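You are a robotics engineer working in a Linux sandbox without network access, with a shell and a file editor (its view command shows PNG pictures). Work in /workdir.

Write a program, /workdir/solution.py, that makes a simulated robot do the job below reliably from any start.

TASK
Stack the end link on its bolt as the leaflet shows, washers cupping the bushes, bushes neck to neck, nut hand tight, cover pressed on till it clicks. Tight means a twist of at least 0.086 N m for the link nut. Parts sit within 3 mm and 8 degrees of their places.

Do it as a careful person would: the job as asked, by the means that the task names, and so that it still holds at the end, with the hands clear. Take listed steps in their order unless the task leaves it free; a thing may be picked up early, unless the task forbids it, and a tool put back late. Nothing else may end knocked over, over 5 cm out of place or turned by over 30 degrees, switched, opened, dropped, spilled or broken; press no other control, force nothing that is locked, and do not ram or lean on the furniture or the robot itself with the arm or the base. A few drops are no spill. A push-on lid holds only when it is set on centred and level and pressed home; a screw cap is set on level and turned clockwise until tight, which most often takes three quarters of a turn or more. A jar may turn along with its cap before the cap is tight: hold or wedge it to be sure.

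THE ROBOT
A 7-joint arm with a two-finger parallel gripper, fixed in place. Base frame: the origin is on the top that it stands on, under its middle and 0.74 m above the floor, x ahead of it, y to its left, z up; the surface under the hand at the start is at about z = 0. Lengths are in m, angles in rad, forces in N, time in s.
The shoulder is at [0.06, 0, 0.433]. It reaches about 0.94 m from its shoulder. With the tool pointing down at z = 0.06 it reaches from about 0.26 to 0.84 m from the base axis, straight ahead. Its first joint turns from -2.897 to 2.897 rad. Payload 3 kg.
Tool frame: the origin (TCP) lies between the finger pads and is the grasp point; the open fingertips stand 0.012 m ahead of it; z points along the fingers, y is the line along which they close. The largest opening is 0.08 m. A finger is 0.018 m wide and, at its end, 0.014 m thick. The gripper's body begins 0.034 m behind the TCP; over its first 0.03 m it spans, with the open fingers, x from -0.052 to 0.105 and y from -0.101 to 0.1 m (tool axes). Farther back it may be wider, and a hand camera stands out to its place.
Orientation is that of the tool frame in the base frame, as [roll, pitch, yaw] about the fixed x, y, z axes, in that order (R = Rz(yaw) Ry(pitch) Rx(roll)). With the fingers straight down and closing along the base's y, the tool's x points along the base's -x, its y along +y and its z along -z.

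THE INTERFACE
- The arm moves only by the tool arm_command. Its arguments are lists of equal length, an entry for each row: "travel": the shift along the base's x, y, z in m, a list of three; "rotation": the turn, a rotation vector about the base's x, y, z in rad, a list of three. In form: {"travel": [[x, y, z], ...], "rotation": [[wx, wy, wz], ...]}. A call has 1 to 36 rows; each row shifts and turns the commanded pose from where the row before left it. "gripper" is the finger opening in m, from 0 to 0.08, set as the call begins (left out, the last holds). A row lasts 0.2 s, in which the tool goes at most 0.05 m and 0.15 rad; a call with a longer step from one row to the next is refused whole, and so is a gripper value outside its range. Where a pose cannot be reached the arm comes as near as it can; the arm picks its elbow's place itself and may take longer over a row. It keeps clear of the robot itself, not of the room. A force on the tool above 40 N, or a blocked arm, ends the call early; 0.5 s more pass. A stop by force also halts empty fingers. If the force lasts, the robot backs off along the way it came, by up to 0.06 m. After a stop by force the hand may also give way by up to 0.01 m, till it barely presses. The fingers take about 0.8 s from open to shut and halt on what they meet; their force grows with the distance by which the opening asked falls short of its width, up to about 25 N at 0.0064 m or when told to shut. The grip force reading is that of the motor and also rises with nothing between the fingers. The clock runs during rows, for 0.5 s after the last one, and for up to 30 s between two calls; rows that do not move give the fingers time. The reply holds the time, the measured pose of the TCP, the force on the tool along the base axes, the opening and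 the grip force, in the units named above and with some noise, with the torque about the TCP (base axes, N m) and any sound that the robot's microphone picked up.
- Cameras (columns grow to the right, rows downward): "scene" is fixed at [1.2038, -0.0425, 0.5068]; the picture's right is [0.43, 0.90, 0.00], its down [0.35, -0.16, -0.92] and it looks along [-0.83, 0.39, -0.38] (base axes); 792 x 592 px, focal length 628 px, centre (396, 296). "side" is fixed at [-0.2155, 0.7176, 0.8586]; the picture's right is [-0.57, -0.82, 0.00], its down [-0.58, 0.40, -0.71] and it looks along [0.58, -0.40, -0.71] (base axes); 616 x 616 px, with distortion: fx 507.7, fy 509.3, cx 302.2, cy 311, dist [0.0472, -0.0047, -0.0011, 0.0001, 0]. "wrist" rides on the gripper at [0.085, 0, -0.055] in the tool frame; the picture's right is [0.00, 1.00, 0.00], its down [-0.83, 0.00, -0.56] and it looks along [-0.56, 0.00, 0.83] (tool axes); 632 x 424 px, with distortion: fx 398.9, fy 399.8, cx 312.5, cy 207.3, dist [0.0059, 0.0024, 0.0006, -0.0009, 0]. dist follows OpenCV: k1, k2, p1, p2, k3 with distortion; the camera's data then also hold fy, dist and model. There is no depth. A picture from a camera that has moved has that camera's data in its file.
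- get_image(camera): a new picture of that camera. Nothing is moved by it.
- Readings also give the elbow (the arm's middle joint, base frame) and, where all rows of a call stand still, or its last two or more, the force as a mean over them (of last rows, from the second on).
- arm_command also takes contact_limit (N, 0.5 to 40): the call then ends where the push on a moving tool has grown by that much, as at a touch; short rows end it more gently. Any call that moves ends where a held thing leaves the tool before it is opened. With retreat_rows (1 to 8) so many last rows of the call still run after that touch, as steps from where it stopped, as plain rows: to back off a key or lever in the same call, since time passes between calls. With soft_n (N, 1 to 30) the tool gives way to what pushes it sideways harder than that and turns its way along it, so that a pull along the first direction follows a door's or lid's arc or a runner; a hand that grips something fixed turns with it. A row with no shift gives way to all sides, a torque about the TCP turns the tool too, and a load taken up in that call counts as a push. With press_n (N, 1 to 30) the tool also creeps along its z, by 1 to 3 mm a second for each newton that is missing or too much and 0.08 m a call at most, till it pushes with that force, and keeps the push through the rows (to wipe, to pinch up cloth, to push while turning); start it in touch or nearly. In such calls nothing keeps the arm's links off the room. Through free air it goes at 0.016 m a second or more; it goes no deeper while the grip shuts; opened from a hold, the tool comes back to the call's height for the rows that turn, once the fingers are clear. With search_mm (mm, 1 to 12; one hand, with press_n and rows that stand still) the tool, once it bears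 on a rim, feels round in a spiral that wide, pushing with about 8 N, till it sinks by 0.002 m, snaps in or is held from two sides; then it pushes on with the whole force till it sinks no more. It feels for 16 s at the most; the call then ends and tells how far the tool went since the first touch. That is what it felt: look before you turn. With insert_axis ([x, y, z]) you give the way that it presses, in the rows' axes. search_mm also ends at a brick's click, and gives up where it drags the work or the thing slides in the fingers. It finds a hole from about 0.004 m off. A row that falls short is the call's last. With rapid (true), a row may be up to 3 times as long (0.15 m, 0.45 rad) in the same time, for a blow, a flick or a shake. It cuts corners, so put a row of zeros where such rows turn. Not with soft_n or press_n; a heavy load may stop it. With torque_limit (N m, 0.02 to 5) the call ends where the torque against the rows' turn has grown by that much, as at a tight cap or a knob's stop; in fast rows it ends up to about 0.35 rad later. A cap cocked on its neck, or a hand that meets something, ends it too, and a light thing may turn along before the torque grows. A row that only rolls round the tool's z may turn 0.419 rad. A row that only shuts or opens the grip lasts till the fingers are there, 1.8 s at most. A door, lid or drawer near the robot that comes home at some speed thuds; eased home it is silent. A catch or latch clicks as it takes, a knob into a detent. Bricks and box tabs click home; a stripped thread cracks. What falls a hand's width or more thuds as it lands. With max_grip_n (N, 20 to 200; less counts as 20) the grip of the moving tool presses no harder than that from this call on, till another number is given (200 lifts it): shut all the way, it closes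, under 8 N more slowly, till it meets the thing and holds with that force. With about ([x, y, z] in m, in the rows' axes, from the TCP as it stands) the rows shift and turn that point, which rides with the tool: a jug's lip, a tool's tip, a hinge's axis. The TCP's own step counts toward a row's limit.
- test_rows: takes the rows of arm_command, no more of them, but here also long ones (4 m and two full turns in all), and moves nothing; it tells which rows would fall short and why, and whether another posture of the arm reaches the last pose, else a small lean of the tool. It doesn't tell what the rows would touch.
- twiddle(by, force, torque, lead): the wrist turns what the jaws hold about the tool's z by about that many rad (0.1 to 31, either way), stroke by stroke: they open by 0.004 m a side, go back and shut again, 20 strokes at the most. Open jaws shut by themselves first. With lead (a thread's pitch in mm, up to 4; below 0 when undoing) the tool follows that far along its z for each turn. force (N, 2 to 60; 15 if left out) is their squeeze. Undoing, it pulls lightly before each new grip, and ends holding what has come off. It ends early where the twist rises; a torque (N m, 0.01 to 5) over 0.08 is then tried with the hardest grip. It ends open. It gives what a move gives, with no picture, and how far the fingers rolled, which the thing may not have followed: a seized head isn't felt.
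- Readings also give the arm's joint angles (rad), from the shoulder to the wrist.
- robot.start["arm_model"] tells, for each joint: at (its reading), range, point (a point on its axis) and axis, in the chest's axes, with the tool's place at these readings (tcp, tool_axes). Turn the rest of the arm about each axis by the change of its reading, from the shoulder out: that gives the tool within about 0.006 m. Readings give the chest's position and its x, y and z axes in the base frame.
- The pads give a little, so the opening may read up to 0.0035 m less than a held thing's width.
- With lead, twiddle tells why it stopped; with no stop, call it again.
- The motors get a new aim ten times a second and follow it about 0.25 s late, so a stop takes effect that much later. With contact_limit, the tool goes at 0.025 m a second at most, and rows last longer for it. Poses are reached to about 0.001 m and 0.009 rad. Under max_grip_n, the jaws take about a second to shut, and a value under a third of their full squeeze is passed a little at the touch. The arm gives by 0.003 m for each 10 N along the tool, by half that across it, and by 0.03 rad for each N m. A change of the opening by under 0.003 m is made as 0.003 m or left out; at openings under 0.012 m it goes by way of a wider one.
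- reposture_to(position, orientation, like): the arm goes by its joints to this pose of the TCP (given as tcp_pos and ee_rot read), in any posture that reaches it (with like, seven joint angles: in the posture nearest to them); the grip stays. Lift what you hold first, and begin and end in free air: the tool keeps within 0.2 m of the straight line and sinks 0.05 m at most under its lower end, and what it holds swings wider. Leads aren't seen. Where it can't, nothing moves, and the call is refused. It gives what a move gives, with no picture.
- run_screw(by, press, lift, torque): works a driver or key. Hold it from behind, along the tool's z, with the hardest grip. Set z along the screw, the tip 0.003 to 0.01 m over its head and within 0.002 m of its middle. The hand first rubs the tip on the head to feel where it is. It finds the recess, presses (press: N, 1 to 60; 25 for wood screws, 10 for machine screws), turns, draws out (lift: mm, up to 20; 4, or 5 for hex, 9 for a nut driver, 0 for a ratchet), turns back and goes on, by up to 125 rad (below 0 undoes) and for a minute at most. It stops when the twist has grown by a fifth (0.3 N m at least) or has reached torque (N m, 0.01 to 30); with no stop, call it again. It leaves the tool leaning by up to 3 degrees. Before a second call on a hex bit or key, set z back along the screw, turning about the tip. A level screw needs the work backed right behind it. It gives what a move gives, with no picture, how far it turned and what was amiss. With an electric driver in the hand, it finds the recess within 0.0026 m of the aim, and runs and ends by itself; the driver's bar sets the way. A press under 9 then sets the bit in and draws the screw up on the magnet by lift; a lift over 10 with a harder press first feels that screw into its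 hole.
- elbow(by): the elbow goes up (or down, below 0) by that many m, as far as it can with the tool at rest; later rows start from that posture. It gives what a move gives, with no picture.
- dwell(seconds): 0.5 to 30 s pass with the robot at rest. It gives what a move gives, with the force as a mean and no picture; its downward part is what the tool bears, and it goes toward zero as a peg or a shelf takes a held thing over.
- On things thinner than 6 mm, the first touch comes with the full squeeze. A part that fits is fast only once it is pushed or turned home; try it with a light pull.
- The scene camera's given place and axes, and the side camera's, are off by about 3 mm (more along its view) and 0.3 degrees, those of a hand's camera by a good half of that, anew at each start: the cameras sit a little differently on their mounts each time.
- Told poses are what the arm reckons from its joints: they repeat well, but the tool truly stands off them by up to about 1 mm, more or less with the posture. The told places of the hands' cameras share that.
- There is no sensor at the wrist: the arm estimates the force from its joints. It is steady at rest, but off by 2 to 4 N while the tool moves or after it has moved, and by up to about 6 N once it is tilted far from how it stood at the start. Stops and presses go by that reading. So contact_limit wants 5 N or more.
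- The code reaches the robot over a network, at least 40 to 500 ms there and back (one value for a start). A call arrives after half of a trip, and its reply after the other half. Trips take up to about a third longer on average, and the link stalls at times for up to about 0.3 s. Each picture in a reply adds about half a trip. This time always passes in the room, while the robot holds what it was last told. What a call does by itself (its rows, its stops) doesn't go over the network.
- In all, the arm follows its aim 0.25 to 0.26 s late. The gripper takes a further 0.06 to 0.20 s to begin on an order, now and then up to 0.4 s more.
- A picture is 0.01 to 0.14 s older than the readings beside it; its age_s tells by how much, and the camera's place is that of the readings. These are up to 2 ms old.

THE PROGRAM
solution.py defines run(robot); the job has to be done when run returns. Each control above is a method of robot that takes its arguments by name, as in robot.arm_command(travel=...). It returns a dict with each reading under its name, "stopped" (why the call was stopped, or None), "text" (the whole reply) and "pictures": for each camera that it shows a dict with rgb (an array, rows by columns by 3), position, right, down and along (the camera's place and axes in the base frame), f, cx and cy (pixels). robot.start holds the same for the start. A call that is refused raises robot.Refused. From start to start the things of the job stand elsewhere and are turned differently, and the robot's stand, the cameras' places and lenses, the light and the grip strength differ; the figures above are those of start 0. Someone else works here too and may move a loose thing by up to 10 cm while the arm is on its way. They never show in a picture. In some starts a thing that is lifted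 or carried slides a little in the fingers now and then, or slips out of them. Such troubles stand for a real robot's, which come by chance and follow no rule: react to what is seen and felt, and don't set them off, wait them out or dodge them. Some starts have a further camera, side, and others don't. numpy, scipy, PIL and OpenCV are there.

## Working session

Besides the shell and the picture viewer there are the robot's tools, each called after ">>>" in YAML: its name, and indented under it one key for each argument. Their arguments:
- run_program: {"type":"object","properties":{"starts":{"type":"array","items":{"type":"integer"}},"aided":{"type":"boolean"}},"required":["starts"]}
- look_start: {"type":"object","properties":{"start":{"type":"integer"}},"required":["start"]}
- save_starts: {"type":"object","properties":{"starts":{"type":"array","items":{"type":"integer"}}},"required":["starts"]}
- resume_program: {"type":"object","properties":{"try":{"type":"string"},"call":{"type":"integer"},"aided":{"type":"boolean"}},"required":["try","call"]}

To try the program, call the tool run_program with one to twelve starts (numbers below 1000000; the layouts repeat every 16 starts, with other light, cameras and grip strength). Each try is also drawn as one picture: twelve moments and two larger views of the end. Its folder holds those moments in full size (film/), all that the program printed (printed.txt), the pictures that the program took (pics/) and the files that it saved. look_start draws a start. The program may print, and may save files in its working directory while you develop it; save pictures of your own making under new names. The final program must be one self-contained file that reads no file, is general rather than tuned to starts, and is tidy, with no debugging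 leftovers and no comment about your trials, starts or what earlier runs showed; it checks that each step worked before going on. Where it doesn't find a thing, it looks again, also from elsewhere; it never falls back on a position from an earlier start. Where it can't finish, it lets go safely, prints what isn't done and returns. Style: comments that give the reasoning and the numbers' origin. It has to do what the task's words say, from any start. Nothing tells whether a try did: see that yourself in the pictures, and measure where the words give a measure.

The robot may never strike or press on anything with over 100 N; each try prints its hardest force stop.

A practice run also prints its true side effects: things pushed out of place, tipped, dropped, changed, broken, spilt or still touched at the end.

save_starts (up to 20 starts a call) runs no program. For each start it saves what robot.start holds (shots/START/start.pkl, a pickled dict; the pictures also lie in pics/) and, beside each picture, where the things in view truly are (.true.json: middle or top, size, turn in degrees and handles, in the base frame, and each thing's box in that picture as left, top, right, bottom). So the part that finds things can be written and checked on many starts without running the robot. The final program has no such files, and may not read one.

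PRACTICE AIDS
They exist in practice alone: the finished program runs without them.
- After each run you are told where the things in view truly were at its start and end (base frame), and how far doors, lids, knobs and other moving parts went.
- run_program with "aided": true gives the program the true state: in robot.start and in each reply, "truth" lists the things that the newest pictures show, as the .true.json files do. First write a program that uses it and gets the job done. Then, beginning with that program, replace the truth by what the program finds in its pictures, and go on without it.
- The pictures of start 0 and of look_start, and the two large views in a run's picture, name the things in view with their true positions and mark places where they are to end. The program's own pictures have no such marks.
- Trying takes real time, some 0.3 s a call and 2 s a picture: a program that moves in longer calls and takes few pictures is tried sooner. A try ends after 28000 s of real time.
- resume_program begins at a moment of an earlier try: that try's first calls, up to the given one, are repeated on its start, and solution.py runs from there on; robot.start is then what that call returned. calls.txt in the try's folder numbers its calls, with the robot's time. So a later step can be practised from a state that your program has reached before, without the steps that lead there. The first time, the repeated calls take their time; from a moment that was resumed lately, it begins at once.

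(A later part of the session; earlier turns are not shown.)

```bash
cd /workdir; cat runs/011_start53/log.txt | cut -c1-420
```

```text
[21] calibration [500.5  239.84   0.47] [-0.43  1.7   1.91 -3.46  0.08 -0.99] 0.6833106459380948 [1.09 0.4  0.26]
[21] survey (array([0.28 , 0.3  , 0.018]), np.float64(2.652900463031381)) [[[0.539, 0.421], [0.117, 0.413]], [[0.899, 0.336], [0.715, 0.329]]]
[21]     washer, cup up [0.329 0.31  0.029] 1.00 0.47
[21]     washer, cup up [0.22  0.295 0.029] 1.00 0.51
[21]     bush, neck down [ 0.626  0.338 -0.001] 1.00 0.20
[21]     bush, neck down [ 0.509  0.189 -0.   ] 1.00 0.06
[21]     bush, neck down [ 0.478  0.132 -0.   ] 1.00 0.01
[21]     nut [ 0.656  0.467 -0.001] 1.00 -0.00
[21]     washer, cup down [0.249 0.351 0.026] 1.00 0.44
[21]     bush, neck down [ 0.699  0.192 -0.   ] 1.00 0.21
[21]     washer, cup down [0.3   0.253 0.027] 0.99 0.60
[21]     spacer [ 0.594  0.152 -0.   ] 0.96 0.00
[21]     cover [ 0.809  0.168 -0.001] 0.94 0.00
[21] plan washer, cup up [0.329 0.31  0.029] twist 0.8 lean 0.0 [130. 118. 104.  93.  85.  80.  77.  21.]
[21] test every row is in reach
[22] hover washer, cup up [0.07 0.49 2.06] 0.87 0.88 1.0
[23] down 0.04 washer, cup up [329.61 310.82  30.61] [ 0.181  0.367 -0.754] 0.67 0.20
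[24] down 0.0 washer, cup up [329.56 310.7   30.7 ] [-0.048 -0.115  0.093] 0.60 0.28
[24] gripped 0.031 29.9 [0.29 0.   3.99] [0.8, -0.5, 0.2]
[26] hold [-0.51  0.08  3.93] change [-0.798  0.077 -0.063] [0.   0.03 0.  ] 0.59 -0.09 0.031
[26] over [-0.58 -0.19 -1.07]
[27] tip [ -0.59   0.02 -12.57] None [1.3, -0.1, 1.2]
[27] slid [499.9 239.3 152.1] None [0.8, -0.5, -0.5]
[27] let go thud
[28] stack washer, cup up 0.0394 0.0335
[28] plan bush, neck down [ 0.478  0.132 -0.   ] twist 0.8 lean 0.0 [110.  99.  84.  66.  54.  50.  50.  35.]
[28] test every row is in reach
[29] hover bush, neck up [-0.128  0.649  0.213] 0.79 0.09 1.0
[30] down 0.04 bush, neck up [477.98 132.62  -0.01] [-0.035  0.006  0.123] 0.76 0.24
[31] down 0.0 bush, neck up [477.85 132.38   0.42] [-0.134 -0.238  0.431] 0.68 0.24
[31] gripped 0.0296 29.9 [-0.84  0.   13.77] [1.4, -1.2, -0.2]
[33] hold [-0.52 -0.05 14.4 ] change [ 0.327 -0.051  0.625] [ 0.     0.012 -0.   ] 0.52 0.13 0.0296
[33] over [-0.209  0.283 -0.165]
[34] tip [ 0.17  0.33 -2.56] stopped in row 8: the force on the tool changed by as much as was asked; the commanded pose now lies on the row's line, as far along as the tool got [-0.2, 0.0, 0.0]
[35] hold [-0.7  -0.26 14.29] change [-0.189 -0.212 -0.109] [-0.     0.004 -0.   ] 0.52 0.12 0.0296
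[35] over [0.362 0.163 0.048]
[36] tip [  0.03  -0.08 -12.85] None [0.6, 0.4, -0.3]
[36] slid [500.1 239.1 152.2] None [0.0, 0.1, 0.2]
[36] let go thud
[37] stack bush, neck up 0.0550 0.0825
[37] plan bush, neck down [ 0.509  0.189 -0.   ] twist 1.3 lean 0.2 [73. 54. 42. 39. 27.  7.  4.  2.]
[37] test every row is in reach
[38] hover bush, neck up [-0.094  0.711  0.367] 0.75 0.20 1.0
[39] down 0.04 bush, neck up [509.09 189.62   0.65] [ 0.109 -0.32   0.548] 0.72 0.33
[39] SETBACK this bush, neck up lies the other way up 191.6
[39] plan bush, neck down [ 0.626  0.338 -0.001] twist 0.6 lean 0.0 [96. 87. 78. 69. 61. 54. 49. 20.]
[39] test every row is in reach
[40] hover bush, neck down [-0.18 -0.22  2.25] 0.70 0.08 1.0
[41] down 0.04 bush, neck up [626.32 338.13  -0.43] [ 0.26  0.58 -1.84] 0.68 0.04
[41] SETBACK this bush, neck up lies the other way up 215.7
[41] plan bush, neck down [ 0.699  0.192 -0.   ] twist 0.8 lean 0.0 [142. 125. 111. 100.  95.  93.  88.  28.]
[41] test every row is in reach
[42] hover bush, neck down [-0.58 -0.47  1.78] 0.69 0.06 1.0
[43] down 0.04 bush, neck up [698.51 191.94   0.24] [ 0.21  0.22 -1.11] 0.66 0.05
[43] SETBACK this bush, neck up lies the other way up 236.0
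[50] survey (array([0.28 , 0.3  , 0.018]), np.float64(2.652900463031381)) [[[0.539, 0.421], [0.081, 0.413]], [[0.991, 0.334], [0.713, 0.334]]]
[50]     bush, neck up [ 0.509  0.189 -0.001] 1.00 0.06
[50]     bush, neck down [ 0.626  0.338 -0.002] 1.00 0.20
[50]     nut [ 0.656  0.467 -0.002] 1.00 0.00
[50]     washer, cup up [0.219 0.295 0.028] 1.00 0.57
[50]     bush, neck down [ 0.699  0.192 -0.002] 1.00 0.20
[50]     spacer [ 0.594  0.151 -0.002] 0.99 -0.00
[50]     washer, cup down [0.299 0.253 0.025] 0.96 0.59
[50]     cover [ 0.809  0.167 -0.001] 0.94 0.00
[50]     washer, cup down [0.248 0.352 0.025] 0.93 0.36
[50] plan bush, neck down [ 0.626  0.338 -0.002] twist 0.6 lean 0.0 [101.  92.  82.  73.  65.  57.  51.  20.]
[50] test every row is in reach
[51] hover bush, neck down [-0.29 -0.35  3.04] 0.71 0.09 1.0
[52] down 0.04 bush, neck up [626.26 337.62   0.11] [ 0.23  0.3  -1.28] 0.65 0.00
[52] SETBACK this bush, neck up lies the other way up 284.1
[52] plan bush, neck down [ 0.699  0.192 -0.002] twist 0.8 lean 0.0 [142. 125. 111. 101.  95.  93.  89.  28.]
[52] test every row is in reach
[53] hover bush, neck down [-0.93 -0.    2.9 ] 0.70 0.08 1.0
[54] down 0.04 bush, neck up [698.56 192.42  -0.39] [ 0.23  0.59 -1.77] 0.67 0.03
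[54] SETBACK this bush, neck up lies the other way up 304.3
[54] plan bush, neck up [ 0.509  0.189 -0.001] twist 1.3 lean 0.2 [73. 55. 42. 39. 28.  7.  5.  3.]
[54] test every row is in reach
[55] hover bush, neck up [-0.1   1.    0.58] 0.75 0.23 1.0
[56] down 0.04 bush, neck up [509.15 189.01   1.27] [ 0.09 -0.72  1.21] 0.67 0.28
[56] SETBACK this bush, neck up lies the other way up 327.8
[63] survey (array([0.28 , 0.3  , 0.018]), np.float64(2.652900463031381)) [[[0.541, 0.421], [0.069, 0.412]], [[0.974, 0.338], [0.716, 0.329]]]
[63]     bush, neck up [0.509 0.189 0.001] 1.00 0.03
[63]     bush, neck down [ 0.626  0.337 -0.001] 1.00 0.18
[63]     washer, cup up [0.219 0.295 0.029] 1.00 0.61
[63]     nut [ 0.656  0.467 -0.002] 1.00 0.00
[63]     bush, neck down [ 0.699  0.192 -0.001] 1.00 0.20
[63]     spacer [ 0.594  0.151 -0.001] 0.97 0.00
[63]     washer, cup down [0.299 0.253 0.026] 0.96 0.59
[63]     cover [ 0.808  0.168 -0.001] 0.93 0.00
[63]     washer, cup down [0.249 0.352 0.025] 0.93 0.34
[63] plan bush, neck down [ 0.626  0.337 -0.001] twist 0.6 lean 0.0 [97. 88. 79. 70. 62. 55. 50. 20.]
[63] test every row is in reach
[64] hover bush, neck down [-0.15 -0.17  2.27] 0.70 0.05 1.0
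[65] down 0.04 bush, neck down [625.99 337.36   1.33] [ 0.013  0.078 -0.109] 0.65 0.02
[66] down 0.0 bush, neck down [626.1  337.58   0.95] [ 0.119  0.225 -0.373] 0.54 0.04
[66] gripped 0.0296 30.0 [ 0.07  0.   13.75] [0.5, -0.5, 0.5]
[68] hold [-0.65 -0.2  14.5 ] change [-0.718 -0.201  0.752] [ 0.     0.003 -0.   ] 0.44 -0.09 0.0296
[68] over [-0.118 -0.113 -0.064]
[69] tip [  0.56  -0.06 -12.76] None [0.6, 0.3, 0.7]
[69] slid [500.3 239.4 152.4] None [0.7, 0.5, -0.1]
[69] let go None
[70] stack bush, neck down 0.0740 0.0905
[70] plan washer, cup down [0.299 0.253 0.026] twist 0.8 lean 0.0 [87. 86. 86. 88. 90. 93. 81. 25.]
[70] test every row is in reach
[71] hover washer, cup down [0.26 1.26 1.68] 0.72 0.10 0.98086625
[72] down 0.04 washer, cup up [299.73 253.86  24.22] [ 0.04 -0.54 -3.39] 0.62 0.00
[72] SETBACK this washer, cup up lies the other way up 422.5
[72] plan washer, cup down [0.249 0.352 0.025] twist 0.8 lean 0.0 [121. 120. 115. 105.  96.  86.  71.  20.]
[72] test every row is in reach
[73] hover washer, cup down [0.83 1.09 2.1 ] 0.72 0.06 0.9776241
[74] down 0.04 washer, cup down [249.68 352.46  28.4 ] [ 0.151 -0.361  0.821] 0.62 0.01
[75] down 0.0 washer, cup down [249.54 353.08  26.75] [-0.14  0.62 -1.65] 0.52 0.75
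[75] gripped 0.03 29.8 [-0.01  0.    5.65] [1.3, 1.1, -0.4]
[77] hold [-0.37 -0.17  5.04] change [-0.363 -0.165 -0.609] [-0.     0.061 -0.   ] 0.42 -0.08 0.03
[77] over [-0.235  0.187 -0.271]
[78] tip [  0.29   0.59 -13.17] None [0.5, -0.1, 0.5]
[78] slid [500.1 239.7 152.5] None [0.4, 0.3, -0.6]
[78] let go None
[79] stack washer, cup down 0.0759 0.0745
[79] plan spacer [ 0.594  0.151 -0.001] twist 1.0 lean 0.0 [109.  90.  72.  55.  40.  32.  25.  20.]
[79] test every row is in reach
[80] hover spacer [ 0.095  0.788 -0.026] 0.82 0.00 0.9805836
[81] down 0.04 spacer [593.76 151.83  -0.11] [-0.194 -0.242  0.715] 0.76 0.00
[82] down 0.0 spacer [593.75 151.85  -0.08] [-0.008  0.023  0.032] 0.76 -0.00
[82] gripped 0.0186 30.1 [ 0.61  0.   39.38] [0.9, -0.1, -0.4]
[84] hold [-1.03 -0.34 40.24] change [-1.64 -0.34  0.86] [-0.   -0.04 -0.  ] 0.55 -0.02 0.0186
[84] over [-0.058  0.133 -0.115]
[85] tip [  0.14   0.67 -12.71] None [-0.3, 3.5, -0.1]
[85] slid [500.3 240.9 153.2] None [-0.1, 1.2, 1.1]
[85] let go None
[86] stack spacer 0.1260 0.1195
[86] plan washer, cup up [0.3   0.254 0.024] twist 0.8 lean 0.0 [88. 87. 87. 88. 91. 93. 81. 24.]
[86] test every row is in reach
[87] hover washer, cup down [0.2  0.58 3.4 ] 0.72 0.14 0.985018
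[88] down 0.04 washer, cup down [299.9  254.41  27.72] [-0.03  -0.029  0.099] 0.62 0.04
[88] SETBACK this washer, cup down lies the other way up 536.2
[88] plan washer, cup up [0.219 0.295 0.029] twist 0.7 lean 0.0 [75. 73. 73. 75. 77. 81. 68. 22.]
[88] test every row is in reach
[89] hover washer, cup up [0.98 0.48 2.78] 0.87 0.99 1.0
[90] down 0.04 washer, cup up [220.17 295.43  30.64] [-0.226  0.338 -0.749] 0.68 0.34
[91] down 0.0 washer, cup up [220.12 295.32  30.71] [-0.044 -0.107  0.063] 0.62 0.95
[91] gripped 0.0306 30.1 [0.54 0.   3.59] [0.7, -0.4, -0.6]
[93] hold [-0.28 -0.05  3.92] change [-0.822 -0.05   0.321] [-0.     0.034  0.   ] 0.54 -0.10 0.0306
[93] over [0.394 0.12  0.227]
[94] tip [ -0.09   0.1  -12.27] None [-0.4, 0.2, -0.3]
[94] slid [500.4 239.6 152.8] None [0.2, 0.0, 0.6]
[94] let go None
[95] stack washer, cup up 0.1314 0.1265
[95] plan bush, neck up [0.509 0.189 0.001] twist 1.2 lean 0.4 [73. 54. 39. 35. 29. 20. 15.  4.]
[95] test every row is in reach
[96] hover bush, neck up [ 0.01  1.19 -0.29] 0.76 0.46 1.0
[97] down 0.04 bush, neck up [509.02 190.19   0.09] [-0.11   0.14  -0.156] 0.67 0.35
[98] down 0.0 bush, neck up [509.01 190.19   0.08] [-0.01   0.005 -0.009] 0.54 0.25
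[98] gripped 0.0292 29.8 [ 7.42  0.   14.48] [0.9, -0.9, -0.1]
[100] hold [ 7.94  0.03 14.01] change [ 0.515  0.03  -0.461] [0.    0.052 0.   ] 0.50 -0.00 0.0292
[100] over [-0.56   0.133 -0.141]
[101] tip [  0.16  -0.19 -12.25] None [1.7, -1.3, -0.3]
[101] slid [500.3 240.5 152.7] None [1.8, -0.5, -0.2]
[101] let go None
[102] stack bush, neck up 0.1470 0.1455
[102] plan bush, neck down [ 0.699  0.192 -0.001] twist 0.8 lean 0.0 [142. 125. 111. 101.  93.  86.  83.  28.]
[102] test every row is in reach
[103] hover bush, neck down [-0.83 -0.19  2.55] 0.72 0.06 1.0
[104] down 0.04 bush, neck up [698.57 192.22  -0.08] [ 0.26  0.5  -1.62] 0.67 0.01
[104] SETBACK this bush, neck up lies the other way up 658.6
[111] survey (array([0.28 , 0.3  , 0.018]), np.float64(2.652900463031381)) [[[0.539, 0.419], [0.077, 0.41]], [[0.983, 0.341], [0.716, 0.331]]]
[111]     nut [ 0.656  0.467 -0.002] 1.00 0.00
[111]     bush, neck down [ 0.699  0.192 -0.001] 1.00 0.21
[111]     washer, cup down [0.3   0.253 0.026] 0.96 0.57
[111]     cover [ 0.809  0.168 -0.002] 0.94 0.00
[111] plan bush, neck down [ 0.699  0.192 -0.001] twist 0.8 lean 0.0 [142. 125. 111. 101.  93.  86.  83.  28.]
[111] test every row is in reach
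[112] hover bush, neck down [-0.92 -0.33  2.7 ] 0.71 0.06 1.0
[113] down 0.04 bush, neck up [698.61 192.28  -0.3 ] [ 0.22  0.56 -1.72] 0.67 0.03
[113] SETBACK this bush, neck up lies the other way up 706.3
[120] survey (array([0.28 , 0.3  , 0.018]), np.float64(2.652900463031381)) [[[0.539, 0.418], [0.065, 0.418]], [[0.982, 0.345], [0.715, 0.331]]]
[120]     nut [ 0.656  0.467 -0.002] 1.00 0.00
[120]     bush, neck down [ 0.699  0.192 -0.001] 1.00 0.21
[120]     washer, cup down [0.299 0.253 0.025] 0.96 0.64
[120]     cover [ 0.809  0.167 -0.001] 0.94 0.00
[120] plan bush, neck down [ 0.699  0.192 -0.001] twist 0.8 lean 0.0 [142. 125. 111. 101.  93.  86.  83.  28.]
[120] test every row is in reach
[121] hover bush, neck down [-0.86 -0.04  2.67] 0.70 0.06 1.0
[122] down 0.04 bush, neck up [698.58 192.41  -0.41] [ 0.27  0.54 -1.74] 0.68 0.06
[122] SETBACK this bush, neck up lies the other way up 753.9
[129] survey (array([0.28 , 0.3  , 0.018]), np.float64(2.652900463031381)) [[[0.539, 0.419], [0.083, 0.411]], [[0.99, 0.341], [0.714, 0.331]]]
[129]     bush, neck down [ 0.699  0.192 -0.001] 1.00 0.21
[129]     nut [ 0.656  0.467 -0.001] 1.00 0.00
[129]     washer, cup down [0.299 0.253 0.026] 0.96 0.56
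[129]     cover [ 0.808  0.167 -0.001] 0.93 0.00
[129] plan bush, neck down [ 0.699  0.192 -0.001] twist 0.8 lean 0.0 [142. 125. 111. 100.  93.  86.  83.  28.]
[129] test every row is in reach
[130] hover bush, neck down [-0.81  0.01  2.42] 0.71 0.06 1.0
[131] down 0.04 bush, neck up [698.5  192.23   0.03] [ 0.3   0.36 -1.42] 0.67 0.05
[131] SETBACK this bush, neck up lies the other way up 801.5
[138] survey (array([0.28 , 0.3  , 0.018]), np.float64(2.652900463031381)) [[[0.538, 0.416], [0.066, 0.416]], [[1.002, 0.341], [0.714, 0.331]]]
[138]     nut [ 0.656  0.467 -0.001] 1.00 -0.00
[138]     bush, neck down [ 0.699  0.192 -0.001] 1.00 0.20
[138]     washer, cup down [0.299 0.253 0.026] 0.97 0.57
[138]     cover [ 0.809  0.167 -0.001] 0.93 0.00
[138] plan bush, neck down [ 0.699  0.192 -0.001] twist 0.8 lean 0.0 [142. 125. 111. 101.  93.  86.  83.  28.]
[138] test every row is in reach
[139] hover bush, neck down [-0.87  0.05  2.43] 0.71 0.07 1.0
[140] down 0.04 bush, neck up [698.59 192.36  -0.17] [ 0.27  0.45 -1.58] 0.69 0.02
[140] SETBACK this bush, neck up lies the other way up 849.2
[147] survey (array([0.28 , 0.3  , 0.018]), np.float64(2.652900463031381)) [[[0.538, 0.418], [0.064, 0.418]], [[1.001, 0.341], [0.715, 0.331]]]
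[147]     bush, neck down [ 0.699  0.192 -0.001] 1.00 0.22
[147]     nut [ 0.656  0.467 -0.002] 1.00 -0.00
[147]     washer, cup down [0.299 0.253 0.025] 0.96 0.60
[147]     cover [ 0.809  0.167 -0.001] 0.93 0.00
[147] plan bush, neck down [ 0.699  0.192 -0.001] twist 0.8 lean 0.0 [142. 125. 111. 101.  93.  86.  83.  28.]
[147] test every row is in reach
[148] hover bush, neck down [-1.    0.05  2.65] 0.70 0.06 1.0
[149] down 0.04 bush, neck up [698.49 192.01   0.19] [ 0.25  0.21 -1.15] 0.64 0.04
[149] SETBACK this bush, neck up lies the other way up 896.8
[156] survey (array([0.28 , 0.3  , 0.018]), np.float64(2.652900463031381)) [[[0.539, 0.421], [0.067, 0.412]], [[0.984, 0.339], [0.714, 0.329]]]
[156]     nut [ 0.657  0.468 -0.002] 1.00 0.00
[156]     bush, neck down [ 0.699  0.192 -0.001] 1.00 0.20
[156]     washer, cup down [0.299 0.253 0.025] 0.98 0.59
[156]     cover [ 0.809  0.167 -0.001] 0.93 0.00
[156] plan bush, neck down [ 0.699  0.192 -0.001] twist 0.8 lean 0.0 [142. 125. 111. 100.  93.  85.  83.  28.]
[156] test every row is in reach
[157] hover bush, neck down [-0.53 -0.45  2.32] 0.71 0.07 1.0
[158] down 0.04 bush, neck up [698.43 191.91   0.33] [ 0.01  0.35 -1.13] 0.64 0.02
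[158] SETBACK this bush, neck up lies the other way up 944.3
[165] survey (array([0.28 , 0.3  , 0.018]), np.float64(2.652900463031381)) [[[0.538, 0.418], [0.066, 0.418]], [[0.985, 0.345], [0.715, 0.331]]]
[165]     bush, neck down [ 0.7    0.192 -0.002] 1.00 0.20
[165]     nut [ 0.657  0.467 -0.002] 1.00 -0.00
[165]     washer, cup down [0.299 0.253 0.025] 0.96 0.58
[165]     cover [ 0.809  0.167 -0.001] 0.93 0.00
[165] plan bush, neck down [ 0.7    0.192 -0.002] twist 0.8 lean 0.0 [142. 125. 111. 101.  93.  86.  84.  28.]
[165] test every row is in reach
[166] hover bush, neck down [-1.07 -0.05  3.08] 0.71 0.03 1.0
[167] down 0.04 bush, neck down [698.42 191.91   1.21] [-0.025  0.145 -0.219] 0.65 0.01
[168] down 0.0 bush, neck down [698.55 192.12   0.85] [ 0.128  0.214 -0.363] 0.55 0.04
[168] gripped 0.0292 30.2 [ 0.78  0.   13.56] [0.6, -1.8, 0.5]
[170] hold [ 0.48 -0.29 15.18] change [-0.3  -0.29  1.62] [ 0.     0.007 -0.   ] 0.43 -0.10 0.0292
[170] over [-0.653  0.307 -0.447]
[171] tip [ -0.26  -0.02 -12.75] None [1.5, -1.1, -0.7]
[171] slid [500.  240.3 163.9] None [0.3, -0.1, -1.3]
[171] let go None
[172] stack bush, neck down 0.1660 0.1635
[172] plan washer, cup down [0.299 0.253 0.025] twist 0.8 lean 0.0 [87. 86. 86. 87. 90. 85. 83. 48.]
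[172] test every row is in reach
[173] hover washer, cup down [0.86 1.25 2.19] 0.72 0.08 0.98260784
[174] down 0.04 washer, cup up [299.9  253.57  24.54] [-0.01 -0.76 -2.95] 0.59 0.03
[174] SETBACK this washer, cup up lies the other way up 1038.7
[181] survey (array([0.28 , 0.3  , 0.018]), np.float64(2.652900463031381)) [[[0.539, 0.419], [0.083, 0.411]], [[0.979, 0.338], [0.715, 0.334]]]
[181]     nut [ 0.656  0.467 -0.001] 1.00 0.00
[181]     washer, cup down [0.299 0.253 0.026] 0.97 0.59
[181]     cover [ 0.809  0.167 -0.001] 0.93 0.00
[181] plan washer, cup down [0.299 0.253 0.026] twist 0.8 lean 0.0 [87. 86. 86. 87. 90. 84. 83. 48.]
[181] test every row is in reach
[182] hover washer, cup down [0.88 1.1  1.82] 0.71 0.12 0.98118097
[183] down 0.04 washer, cup up [300.1  253.45  24.63] [ 0.01 -0.77 -2.94] 0.61 0.05
[183] SETBACK this washer, cup up lies the other way up 1086.4
[190] survey (array([0.28 , 0.3  , 0.018]), np.float64(2.652900463031381)) [[[0.539, 0.419], [0.077, 0.41]], [[0.978, 0.334], [0.714, 0.334]]]
[190]     nut [ 0.657  0.467 -0.002] 1.00 0.00
[190]     washer, cup down [0.299 0.253 0.026] 0.96 0.66
[190]     cover [ 0.808  0.168 -0.001] 0.94 0.00
[190] plan washer, cup down [0.299 0.253 0.026] twist 0.8 lean 0.0 [87. 86. 86. 87. 90. 84. 83. 48.]
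[190] test every row is in reach
[191] hover washer, cup down [0.75 1.2  1.9 ] 0.73 0.07 0.98076373
[192] down 0.04 washer, cup up [300.07 253.57  24.42] [ 0.09 -0.72 -3.02] 0.60 0.01
[192] SETBACK this washer, cup up lies the other way up 1134.3
[199] survey (array([0.28 , 0.3  , 0.018]), np.float64(2.652900463031381)) [[[0.54, 0.421], [0.082, 0.413]], [[0.983, 0.345], [0.716, 0.331]]]
[199]     nut [ 0.657  0.468 -0.003] 1.00 0.00
[199]     washer, cup down [0.299 0.253 0.025] 0.96 0.60
[199]     cover [ 0.809  0.168 -0.001] 0.93 0.00
[199] plan washer, cup down [0.299 0.253 0.025] twist 0.8 lean 0.0 [87. 86. 86. 87. 90. 85. 83. 48.]
[199] test every row is in reach
[200] hover washer, cup down [0.83 1.26 2.1 ] 0.73 0.09 0.98035145
[201] down 0.04 washer, cup down [299.91 254.05  28.18] [-0.03  -0.33   0.687] 0.61 0.00
[202] down 0.0 washer, cup down [299.95 254.58  26.66] [ 0.03  0.52 -1.52] 0.54 0.45
[202] gripped 0.0308 30.1 [0.02 0.   5.34] [0.9, -0.3, -0.7]
[204] hold [ 0.17 -0.03  5.12] change [ 0.157 -0.034 -0.222] [-0.    -0.016  0.   ] 0.60 0.03 0.0308
[204] over [-0.246  0.033 -0.183]
[205] tip [  0.25   0.25 -12.18] None [1.2, -0.6, 0.2]
[205] slid [500.8 240.2 169.5] None [1.3, -0.3, -0.7]
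[205] let go None
[206] stack washer, cup down 0.1679 0.1655
[206] plan nut [ 0.657  0.468 -0.003] twist -0.6 lean 0.1 [29.  6. -1. -1.  0. -0. -0. -1.]
[206] test every row is in reach
[207] hover nut [-0.32 -1.4   2.68] 0.52 -0.00 0.99574745
[208] down 0.04 nut [655.92 466.46   1.  ] [-0.55  0.06  1.09] 0.45 -0.00
[209] down 0.0 nut [656.15 466.54   0.81] [ 0.233  0.085 -0.185] 0.43 -0.00
[209] gripped 0.019 30.3 [ 1.35  0.   13.82] [0.0, -0.3, 0.0]
[211] hold [ 1.16  0.21 15.64] change [-0.2   0.21  1.81] [0.    0.026 0.114] 0.44 -0.25 0.0164
[211] over [-0.011  0.038 -0.327]
[212] tip [-0.67 -0.04 -2.02] stopped in row 5: the force on the tool changed by as much as was asked; the commanded pose now lies on the row's line, as far along as the tool got [0.0, -0.1, -0.5]
[212] turned True time: 1279.2 | tcp_pos: [0.4999, 0.2403, 0.1915] | ee_rot: [-3.135, 0.136, 2.78] | ft_force: [-0.1, -0.8, 1.3] | torque: [0.11, 0.1, 0.18] | opening: 0.0164 | grip_force: 30.3 | joint angles: [1.075, 0.342, -0.513, 2.442, 0.157, 0.328, 0.806] | elbow: [0.1782, 0.134, 0.7071] | joints allow a turn about the tool's z of: [1.92, -5.411] | chest position: [0.0001, -0.0001, 0.4329] | chest axes: [[1.0, 0
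[212] let go None
[213] nut [500.57 240.17 175.19] 0.41957594067614035
[213] twiddle time: 1355.1 | tcp_pos: [0.4997, 0.2397, 0.1847] | ee_rot: [-3.136, 0.002, 1.102] | ft_force: [0.3, -0.5, -0.5] | mean force: [0.38, -0.4, -0.42] | torque: [0.09, 0.09, 0.15] | opening: 0.032 | grip_force: 0.1 | joint angles: [1.326, 0.466, -0.763, 2.349, 0.653, 0.545, 2.08] | elbow: [0.1619, 0.1761, 0.6881] | chest position: [0.0001, -0.0001, 0.4329] | chest axes: [[1.0, 0.0, 0.0], [0.0, 1.0, 0.0], [0.
[214] nut [500.51 239.9  171.13] 0.45593108342353894
[214] twiddle time: 1429.8 | tcp_pos: [0.5001, 0.2404, 0.1805] | ee_rot: [3.141, 0.007, 2.177] | ft_force: [1.8, -0.2, -2.3] | mean force: [1.74, -0.04, -2.32] | torque: [-0.02, 0.29, 0.17] | opening: 0.0316 | grip_force: 0.0 | joint angles: [0.942, 0.367, -0.4, 2.379, 0.318, 0.44, 1.243] | elbow: [0.1941, 0.1301, 0.7011] | chest position: [0.0001, -0.0001, 0.4329] | chest axes: [[1.0, 0.0, 0.0], [0.0, 1.0, 0.0], [0.
[215] nut [500.54 239.88 167.01] 0.5193014476819013
[215] plan cover [ 0.809  0.168 -0.001] twist 0.8 lean 0.0 [200. 194. 183. 171. 161. 149. 138.  48.]
[215] test every row is in reach
[216] hover cover [-1.5  -1.18  3.48] 0.85 0.00 0.9792519
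[217] down 0.04 cover [807.12 166.44   1.85] [-0.01   0.113 -0.337] 0.80 0.00
[218] down 0.0 cover [807.1  166.59   1.58] [-0.022  0.143 -0.274] 0.72 0.00
[218] gripped 0.0252 29.6 [-0.18  0.   14.62] [0.8, -0.7, -1.3]
[220] hold [ 1.54 -0.15 14.12] change [ 1.73 -0.15 -0.51] [ 0.    -0.006 -0.   ] 0.73 0.27 0.0252
[220] over [ 0.015  0.002 -0.068]
[221] tip [0.04 0.59 1.33] stopped in row 4: the force on the tool changed by as much as was asked; the commanded pose now lies on the row's line, as far along as the tool got [1.2, -0.9, -0.2]
[221] press 0.004 0.1931 [1.3, -4.8, 3.8] None None
[221] press 0.007 0.1885 [-1.4, -4.7, 3.8] None None
[221] press 0.009 0.1881 [-2.5, -5.1, 8.7] None None
[221] press 0.011 0.188 [-1.9, -4.8, 10.7] None None
[221] let go None
```

```bash
cd /workdir; cat runs/011_start48/log.txt | cut -c1-260 | grep -v "\] test" | head -150
```

```text
[21] calibration [450.13 290.87   0.18] [-1.38  0.75 -1.09  0.53 -0.36  0.83] 0.6904958720128729 [-1.46  0.1   0.46]
[21] survey (array([0.27 , 0.271, 0.018]), np.float64(2.9321531433504737)) [[[0.552, 0.443], [0.132, 0.45]], [[0.795, 0.48], [0.625, 0.51]]]
[21]     washer, cup up [0.317 0.288 0.03 ] 1.00 0.58
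[21]     bush, neck up [ 0.449  0.403 -0.   ] 1.00 0.06
[21]     washer, cup up [0.214 0.249 0.029] 1.00 0.52
[21]     bush, neck up [ 0.603  0.426 -0.001] 1.00 0.06
[21]     washer, cup down [0.301 0.226 0.027] 1.00 0.64
[21]     bush, neck down [ 0.656  0.27  -0.001] 1.00 0.25
[21]     nut [ 0.527  0.139 -0.001] 1.00 0.00
[21]     bush, neck down [ 0.687  0.138 -0.001] 0.99 0.20
[21]     cover [ 0.721  0.373 -0.001] 0.97 0.00
[21]     washer, cup down [0.23  0.311 0.026] 0.97 0.37
[21]     spacer [ 0.671  0.316 -0.001] 0.95 0.00
[21] plan washer, cup up [0.317 0.288 0.03 ] twist 0.8 lean 0.0 [107.  87.  68.  49.  34.  26.  26.  22.]
[22] hover washer, cup up [-0.11 -0.99  1.28] 0.85 0.90 1.0
[23] down 0.04 washer, cup up [317.31 287.78  30.12] [-0.01  0.58 -1.1 ] 0.70 0.17
[24] down 0.0 washer, cup up [317.26 287.92  29.89] [-0.051  0.141 -0.23 ] 0.62 0.07
[24] gripped 0.0304 21.8 [0.07 0.   4.41] [0.1, 0.8, 0.0]
[26] hold [0.19 0.1  4.53] change [0.115 0.096 0.12 ] [ 0.    -0.042  0.   ] 0.58 0.06 0.0304
[26] over [-0.464  0.048 -0.292]
[27] tip [ -0.58   0.14 -13.39] None [-0.4, -0.2, 1.3]
[27] slid [449.8 291.6 152.6] None [-0.4, 0.5, 0.2]
[27] let go thud
[28] stack washer, cup up 0.0394 0.0335
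[28] plan bush, neck up [ 0.449  0.403 -0.   ] twist 0.5 lean 0.0 [106.  82.  59.  38.  22.  13.  11.  11.]
[29] hover bush, neck up [-0.364 -0.349 -0.02 ] 0.79 0.22 1.0
[30] down 0.04 bush, neck up [448.68 402.85  -0.73] [-0.074  0.248 -0.383] 0.74 0.31
[31] down 0.0 bush, neck up [448.67 402.73  -0.57] [-0.014 -0.12   0.155] 0.68 0.30
[31] gripped 0.0296 21.7 [-0.06  0.   14.57] [-0.2, -0.1, -0.1]
[33] hold [ 0.84  0.33 14.45] change [ 0.91  0.33 -0.12] [0.    0.011 0.   ] 0.53 0.23 0.0296
[33] over [ 0.518 -0.761 -0.433]
[34] tip [  0.14  -0.35 -13.03] None [0.2, 1.1, -0.3]
[34] slid [450.9 291.2 152.9] None [0.4, -0.2, 0.2]
[34] let go thud
[35] stack bush, neck up 0.0550 0.0695
[35] plan bush, neck down [ 0.656  0.27  -0.001] twist 0.8 lean 0.2 [139. 123. 109. 100.  96.  77.  57.  17.]
[36] hover bush, neck up [-0.265 -0.601  0.703] 0.69 0.01 1.0
[37] down 0.04 bush, neck up [655.75 269.95  -0.59] [ 0.116  0.495 -0.756] 0.65 0.02
[37] SETBACK this bush, neck up lies the other way up 193.3
[37] plan bush, neck down [ 0.687  0.138 -0.001] twist 0.8 lean 0.0 [201. 193. 185. 174. 154. 136. 120.  48.]
[38] hover bush, neck down [-0.54 -0.61  1.88] 0.73 0.04 1.0
[39] down 0.04 bush, neck up [686.86 137.68  -0.75] [ 0.4   0.51 -1.8 ] 0.71 0.08
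[39] SETBACK this bush, neck up lies the other way up 215.0
[39] plan bush, neck up [ 0.603  0.426 -0.001] twist 1.1 lean 0.0 [103.  92.  82.  71.  61.  51.  41.  17.]
[40] hover bush, neck up [-0.683 -0.424  0.852] 0.80 0.09 1.0
[41] down 0.04 bush, neck up [601.95 425.73  -0.48] [-0.023  0.2   -0.346] 0.77 0.25
[41] SETBACK this bush, neck up lies the other way up 237.1
[48] survey (array([0.27 , 0.271, 0.018]), np.float64(2.9321531433504737)) [[[0.551, 0.445], [0.129, 0.452]], [[0.792, 0.476], [0.626, 0.511]]]
[48]     washer, cup up [0.213 0.249 0.029] 1.00 0.45
[48]     bush, neck down [ 0.602  0.426 -0.   ] 1.00 0.00
[48]     bush, neck down [ 0.656  0.27  -0.   ] 1.00 0.20
[48]     washer, cup down [0.301 0.226 0.026] 1.00 0.90
[48]     bush, neck down [ 0.687  0.137 -0.001] 0.99 0.25
[48]     nut [ 0.527  0.139 -0.001] 0.96 -0.00
[48]     cover [ 0.721  0.372 -0.   ] 0.95 0.00
[48]     washer, cup down [0.23  0.311 0.026] 0.95 0.50
[48]     spacer [ 0.67   0.315 -0.001] 0.94 -0.00
[48] plan bush, neck down [ 0.602  0.426 -0.   ] twist 1.1 lean 0.0 [105.  94.  84.  73.  63.  52.  42.  18.]
[49] hover bush, neck up [-0.449 -0.264 -0.107] 0.78 0.08 1.0
[50] down 0.04 bush, neck up [601.88 425.99  -1.08] [-0.102  0.329 -0.687] 0.76 0.31
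[50] SETBACK this bush, neck up lies the other way up 287.2
[50] plan bush, neck down [ 0.656  0.27  -0.   ] twist 0.8 lean 0.2 [138. 122. 109. 100.  96.  77.  57.  16.]
[51] hover bush, neck down [-0.05 -0.85  1.11] 0.69 0.03 1.0
[52] down 0.04 bush, neck down [655.65 269.87  -0.17] [ 0.07  0.62 -0.97] 0.58 0.02
[53] down 0.0 bush, neck down [655.78 270.06  -0.44] [ 0.126  0.194 -0.274] 0.58 0.27
[53] gripped 0.0296 22.2 [ 3.12  0.   16.35] [-0.5, 0.4, 0.7]
[55] hold [ 3.18  0.37 15.99] change [ 0.067  0.367 -0.364] [ 0.     0.006 -0.   ] 0.52 0.02 0.0296
[55] over [0.108 0.099 0.722]
[56] tip [  0.42  -0.15 -12.48] None [-0.7, -0.8, 0.3]
[56] slid [450.6 290.8 153.4] None [-1.1, 0.9, 0.6]
[56] let go None
[57] stack bush, neck down 0.0740 0.0735
[57] plan washer, cup down [0.301 0.226 0.026] twist 1.0 lean 0.0 [74. 73. 73. 67. 57. 53. 51. 21.]
[58] hover washer, cup down [ 0.32 -0.65  1.45] 0.72 0.16 0.9895153
[59] down 0.04 washer, cup down [301.37 225.67  27.86] [-0.054 -0.098  0.217] 0.64 0.07
[60] down 0.0 washer, cup down [301.27 226.45  26.46] [-0.09  0.78 -1.4 ] 0.46 0.32
[60] gripped 0.0308 21.7 [0.12 0.   5.44] [0.0, 0.2, 0.5]
[62] hold [0.36 0.38 5.11] change [ 0.237  0.382 -0.328] [0.    0.062 0.   ] 0.54 -0.04 0.0308
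[62] over [ 0.087 -0.1    0.301]
[63] tip [  0.3    0.88 -13.1 ] None [-0.4, 0.0, 0.0]
[63] slid [450.8 290.9 152.5] None [-0.9, 0.0, 0.8]
[63] let go None
[64] stack washer, cup down 0.0759 0.0745
[64] plan spacer [ 0.67   0.315 -0.001] twist 0.8 lean 0.0 [156. 144. 133. 124. 118. 114. 111.  51.]
[65] hover spacer [-0.29  0.21 -1.01] 0.79 -0.00 0.9611594
[66] down 0.04 spacer [670.   315.16  -0.73] [-0.081 -0.358  0.894] 0.74 -0.00
[67] down 0.0 spacer [670.02 314.99  -0.46] [ 0.019 -0.172  0.267] 0.66 0.00
[67] gripped 0.0191 22.4 [-0.01  0.   39.86] [-1.0, 0.2, 0.5]
[69] hold [-1.97  0.29 41.02] change [-1.96  0.29  1.16] [-0.   -0.05 -0.  ] 0.34 -0.08 0.0191
[69] over [ 0.433 -0.211 -0.244]
[70] tip [ -0.09   0.3  -12.04] None [-0.4, 3.2, -0.2]
[70] slid [450.2 290.9 152.3] None [-0.2, -0.2, -0.1]
[70] let go None
[71] stack spacer 0.1260 0.1195
[71] plan washer, cup up [0.213 0.249 0.029] twist 0.2 lean 0.0 [122. 109.  96.  83.  72.  63.  55.  24.]
[72] hover washer, cup up [ 0.31 -1.38  2.44] 0.86 0.94 1.0
[73] down 0.04 washer, cup up [213.89 247.87  30.52] [ 0.133  0.418 -0.762] 0.75 0.38
[74] down 0.0 washer, cup up [214.   248.17  30.1 ] [ 0.114  0.297 -0.424] 0.65 0.75
[74] gripped 0.0308 21.9 [0.36 0.   4.1 ] [-1.0, 0.3, 0.2]
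[76] hold [0.14 0.14 4.63] change [-0.228  0.139  0.531] [-0.     0.024 -0.   ] 0.62 -0.03 0.0308
[76] over [ 0.15 -0.99  0.49]
[77] tip [  0.14  -0.48 -12.61] None [-0.5, -0.2, 0.9]
[77] slid [450.3 290.1 152.4] None [-0.3, 0.4, 0.3]
[77] let go None
[78] stack washer, cup up 0.1314 0.1265
[78] plan bush, neck up [ 0.602  0.426 -0.001] twist 1.1 lean 0.0 [105.  94.  84.  73.  62.  52.  42.  18.]
[79] hover bush, neck up [ 0.142 -0.338  0.777] 0.78 0.05 1.0
[80] down 0.04 bush, neck up [601.96 425.87  -0.73] [-0.068  0.219 -0.42 ] 0.77 0.29
[81] down 0.0 bush, neck up [602.04 425.54  -0.23] [ 0.082 -0.335  0.499] 0.68 0.27
[81] gripped 0.0293 22.7 [-0.31  0.   13.23] [-0.4, 0.6, 0.2]
[83] hold [ 0.17  0.27 14.35] change [0.47 0.27 1.12] [-0.     0.001  0.   ] 0.54 0.14 0.0293
[83] over [-0.162  0.186  0.369]
[84] tip [  0.39  -0.01 -12.63] None [0.2, 0.5, -0.3]
[84] slid [450.7 291.1 152.8] None [-0.4, 0.1, 0.2]
[84] let go None
[85] stack bush, neck up 0.1470 0.1445
[85] plan bush, neck down [ 0.687  0.137 -0.001] twist 0.8 lean 0.0 [201. 194. 185. 177. 170. 158. 138.  48.]
[86] hover bush, neck down [-0.53 -0.37  2.37] 0.71 0.06 1.0
[87] down 0.04 bush, neck up [686.79 137.67  -0.62] [ 0.27  0.58 -1.77] 0.68 0.00
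[87] SETBACK this bush, neck up lies the other way up 541.7
[94] survey (array([0.27 , 0.271, 0.018]), np.float64(2.9321531433504737)) [[[0.552, 0.443], [0.13, 0.45]], [[0.791, 0.476], [0.627, 0.511]]]
[94]     bush, neck down [ 0.686  0.138 -0.   ] 0.98 0.24
[94]     nut [ 0.527  0.139 -0.001] 0.97 0.00
[94]     cover [ 0.721  0.372 -0.   ] 0.95 0.00
[94]     washer, cup down [0.23  0.311 0.026] 0.95 0.40
[94] plan bush, neck down [ 0.686  0.138 -0.   ] twist 0.8 lean 0.0 [201. 192. 183. 176. 168. 158. 138.  48.]
[95] hover bush, neck down [ 0.73 -1.01  1.17] 0.71 0.05 1.0
[96] down 0.04 bush, neck up [686.91 137.73  -0.54] [ 0.21  0.52 -1.65] 0.69 0.04
[96] SETBACK this bush, neck up lies the other way up 592.7
[103] survey (array([0.27 , 0.271, 0.018]), np.float64(2.9321531433504737)) [[[0.552, 0.443], [0.13, 0.45]], [[0.795, 0.479], [0.626, 0.511]]]
[103]     bush, neck down [ 0.687  0.138 -0.001] 0.98 0.29
[103]     nut [ 0.527  0.139 -0.002] 0.97 -0.00
[103]     cover [ 0.721  0.373 -0.001] 0.95 0.00
[103]     washer, cup down [0.23  0.311 0.026] 0.95 0.47
[103] plan bush, neck down [ 0.687  0.138 -0.001] twist 0.8 lean 0.0 [201. 193. 185. 177. 169. 159. 138.  48.]
[104] hover bush, neck down [-0.2  -0.61  2.36] 0.70 0.04 1.0
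[105] down 0.04 bush, neck up [686.91 137.74  -0.78] [ 0.14  0.64 -1.83] 0.64 0.06
[105] SETBACK this bush, neck up lies the other way up 643.4
[112] survey (array([0.27 , 0.271, 0.018]), np.float64(2.9321531433504737)) [[[0.551, 0.443], [0.129, 0.45]], [[0.793, 0.477], [0.626, 0.509]]]
[112]     bush, neck down [ 0.687  0.138 -0.001] 0.98 0.23
[112]     nut [ 0.527  0.139 -0.001] 0.97 -0.00
[112]     cover [ 0.721  0.372 -0.001] 0.95 0.00
[112]     washer, cup down [0.23  0.311 0.026] 0.95 0.41
[112] plan bush, neck down [ 0.687  0.138 -0.001] twist 0.8 lean 0.0 [201. 193. 184. 177. 169. 158. 138.  48.]
[113] hover bush, neck up [-0.23 -0.31  1.05] 0.71 0.02 1.0
[114] down 0.04 bush, neck up [687.03 137.95  -1.32] [ 0.39  0.63 -1.46] 0.70 0.10
[114] SETBACK this bush, neck up lies the other way up 694.4
[121] survey (array([0.27 , 0.271, 0.018]), np.float64(2.9321531433504737)) [[[0.552, 0.447], [0.134, 0.447]], [[0.786, 0.472], [0.625, 0.515]]]
[121]     bush, neck down [ 0.687  0.138 -0.001] 0.98 0.26
[121]     nut [ 0.527  0.139 -0.001] 0.97 0.00
```

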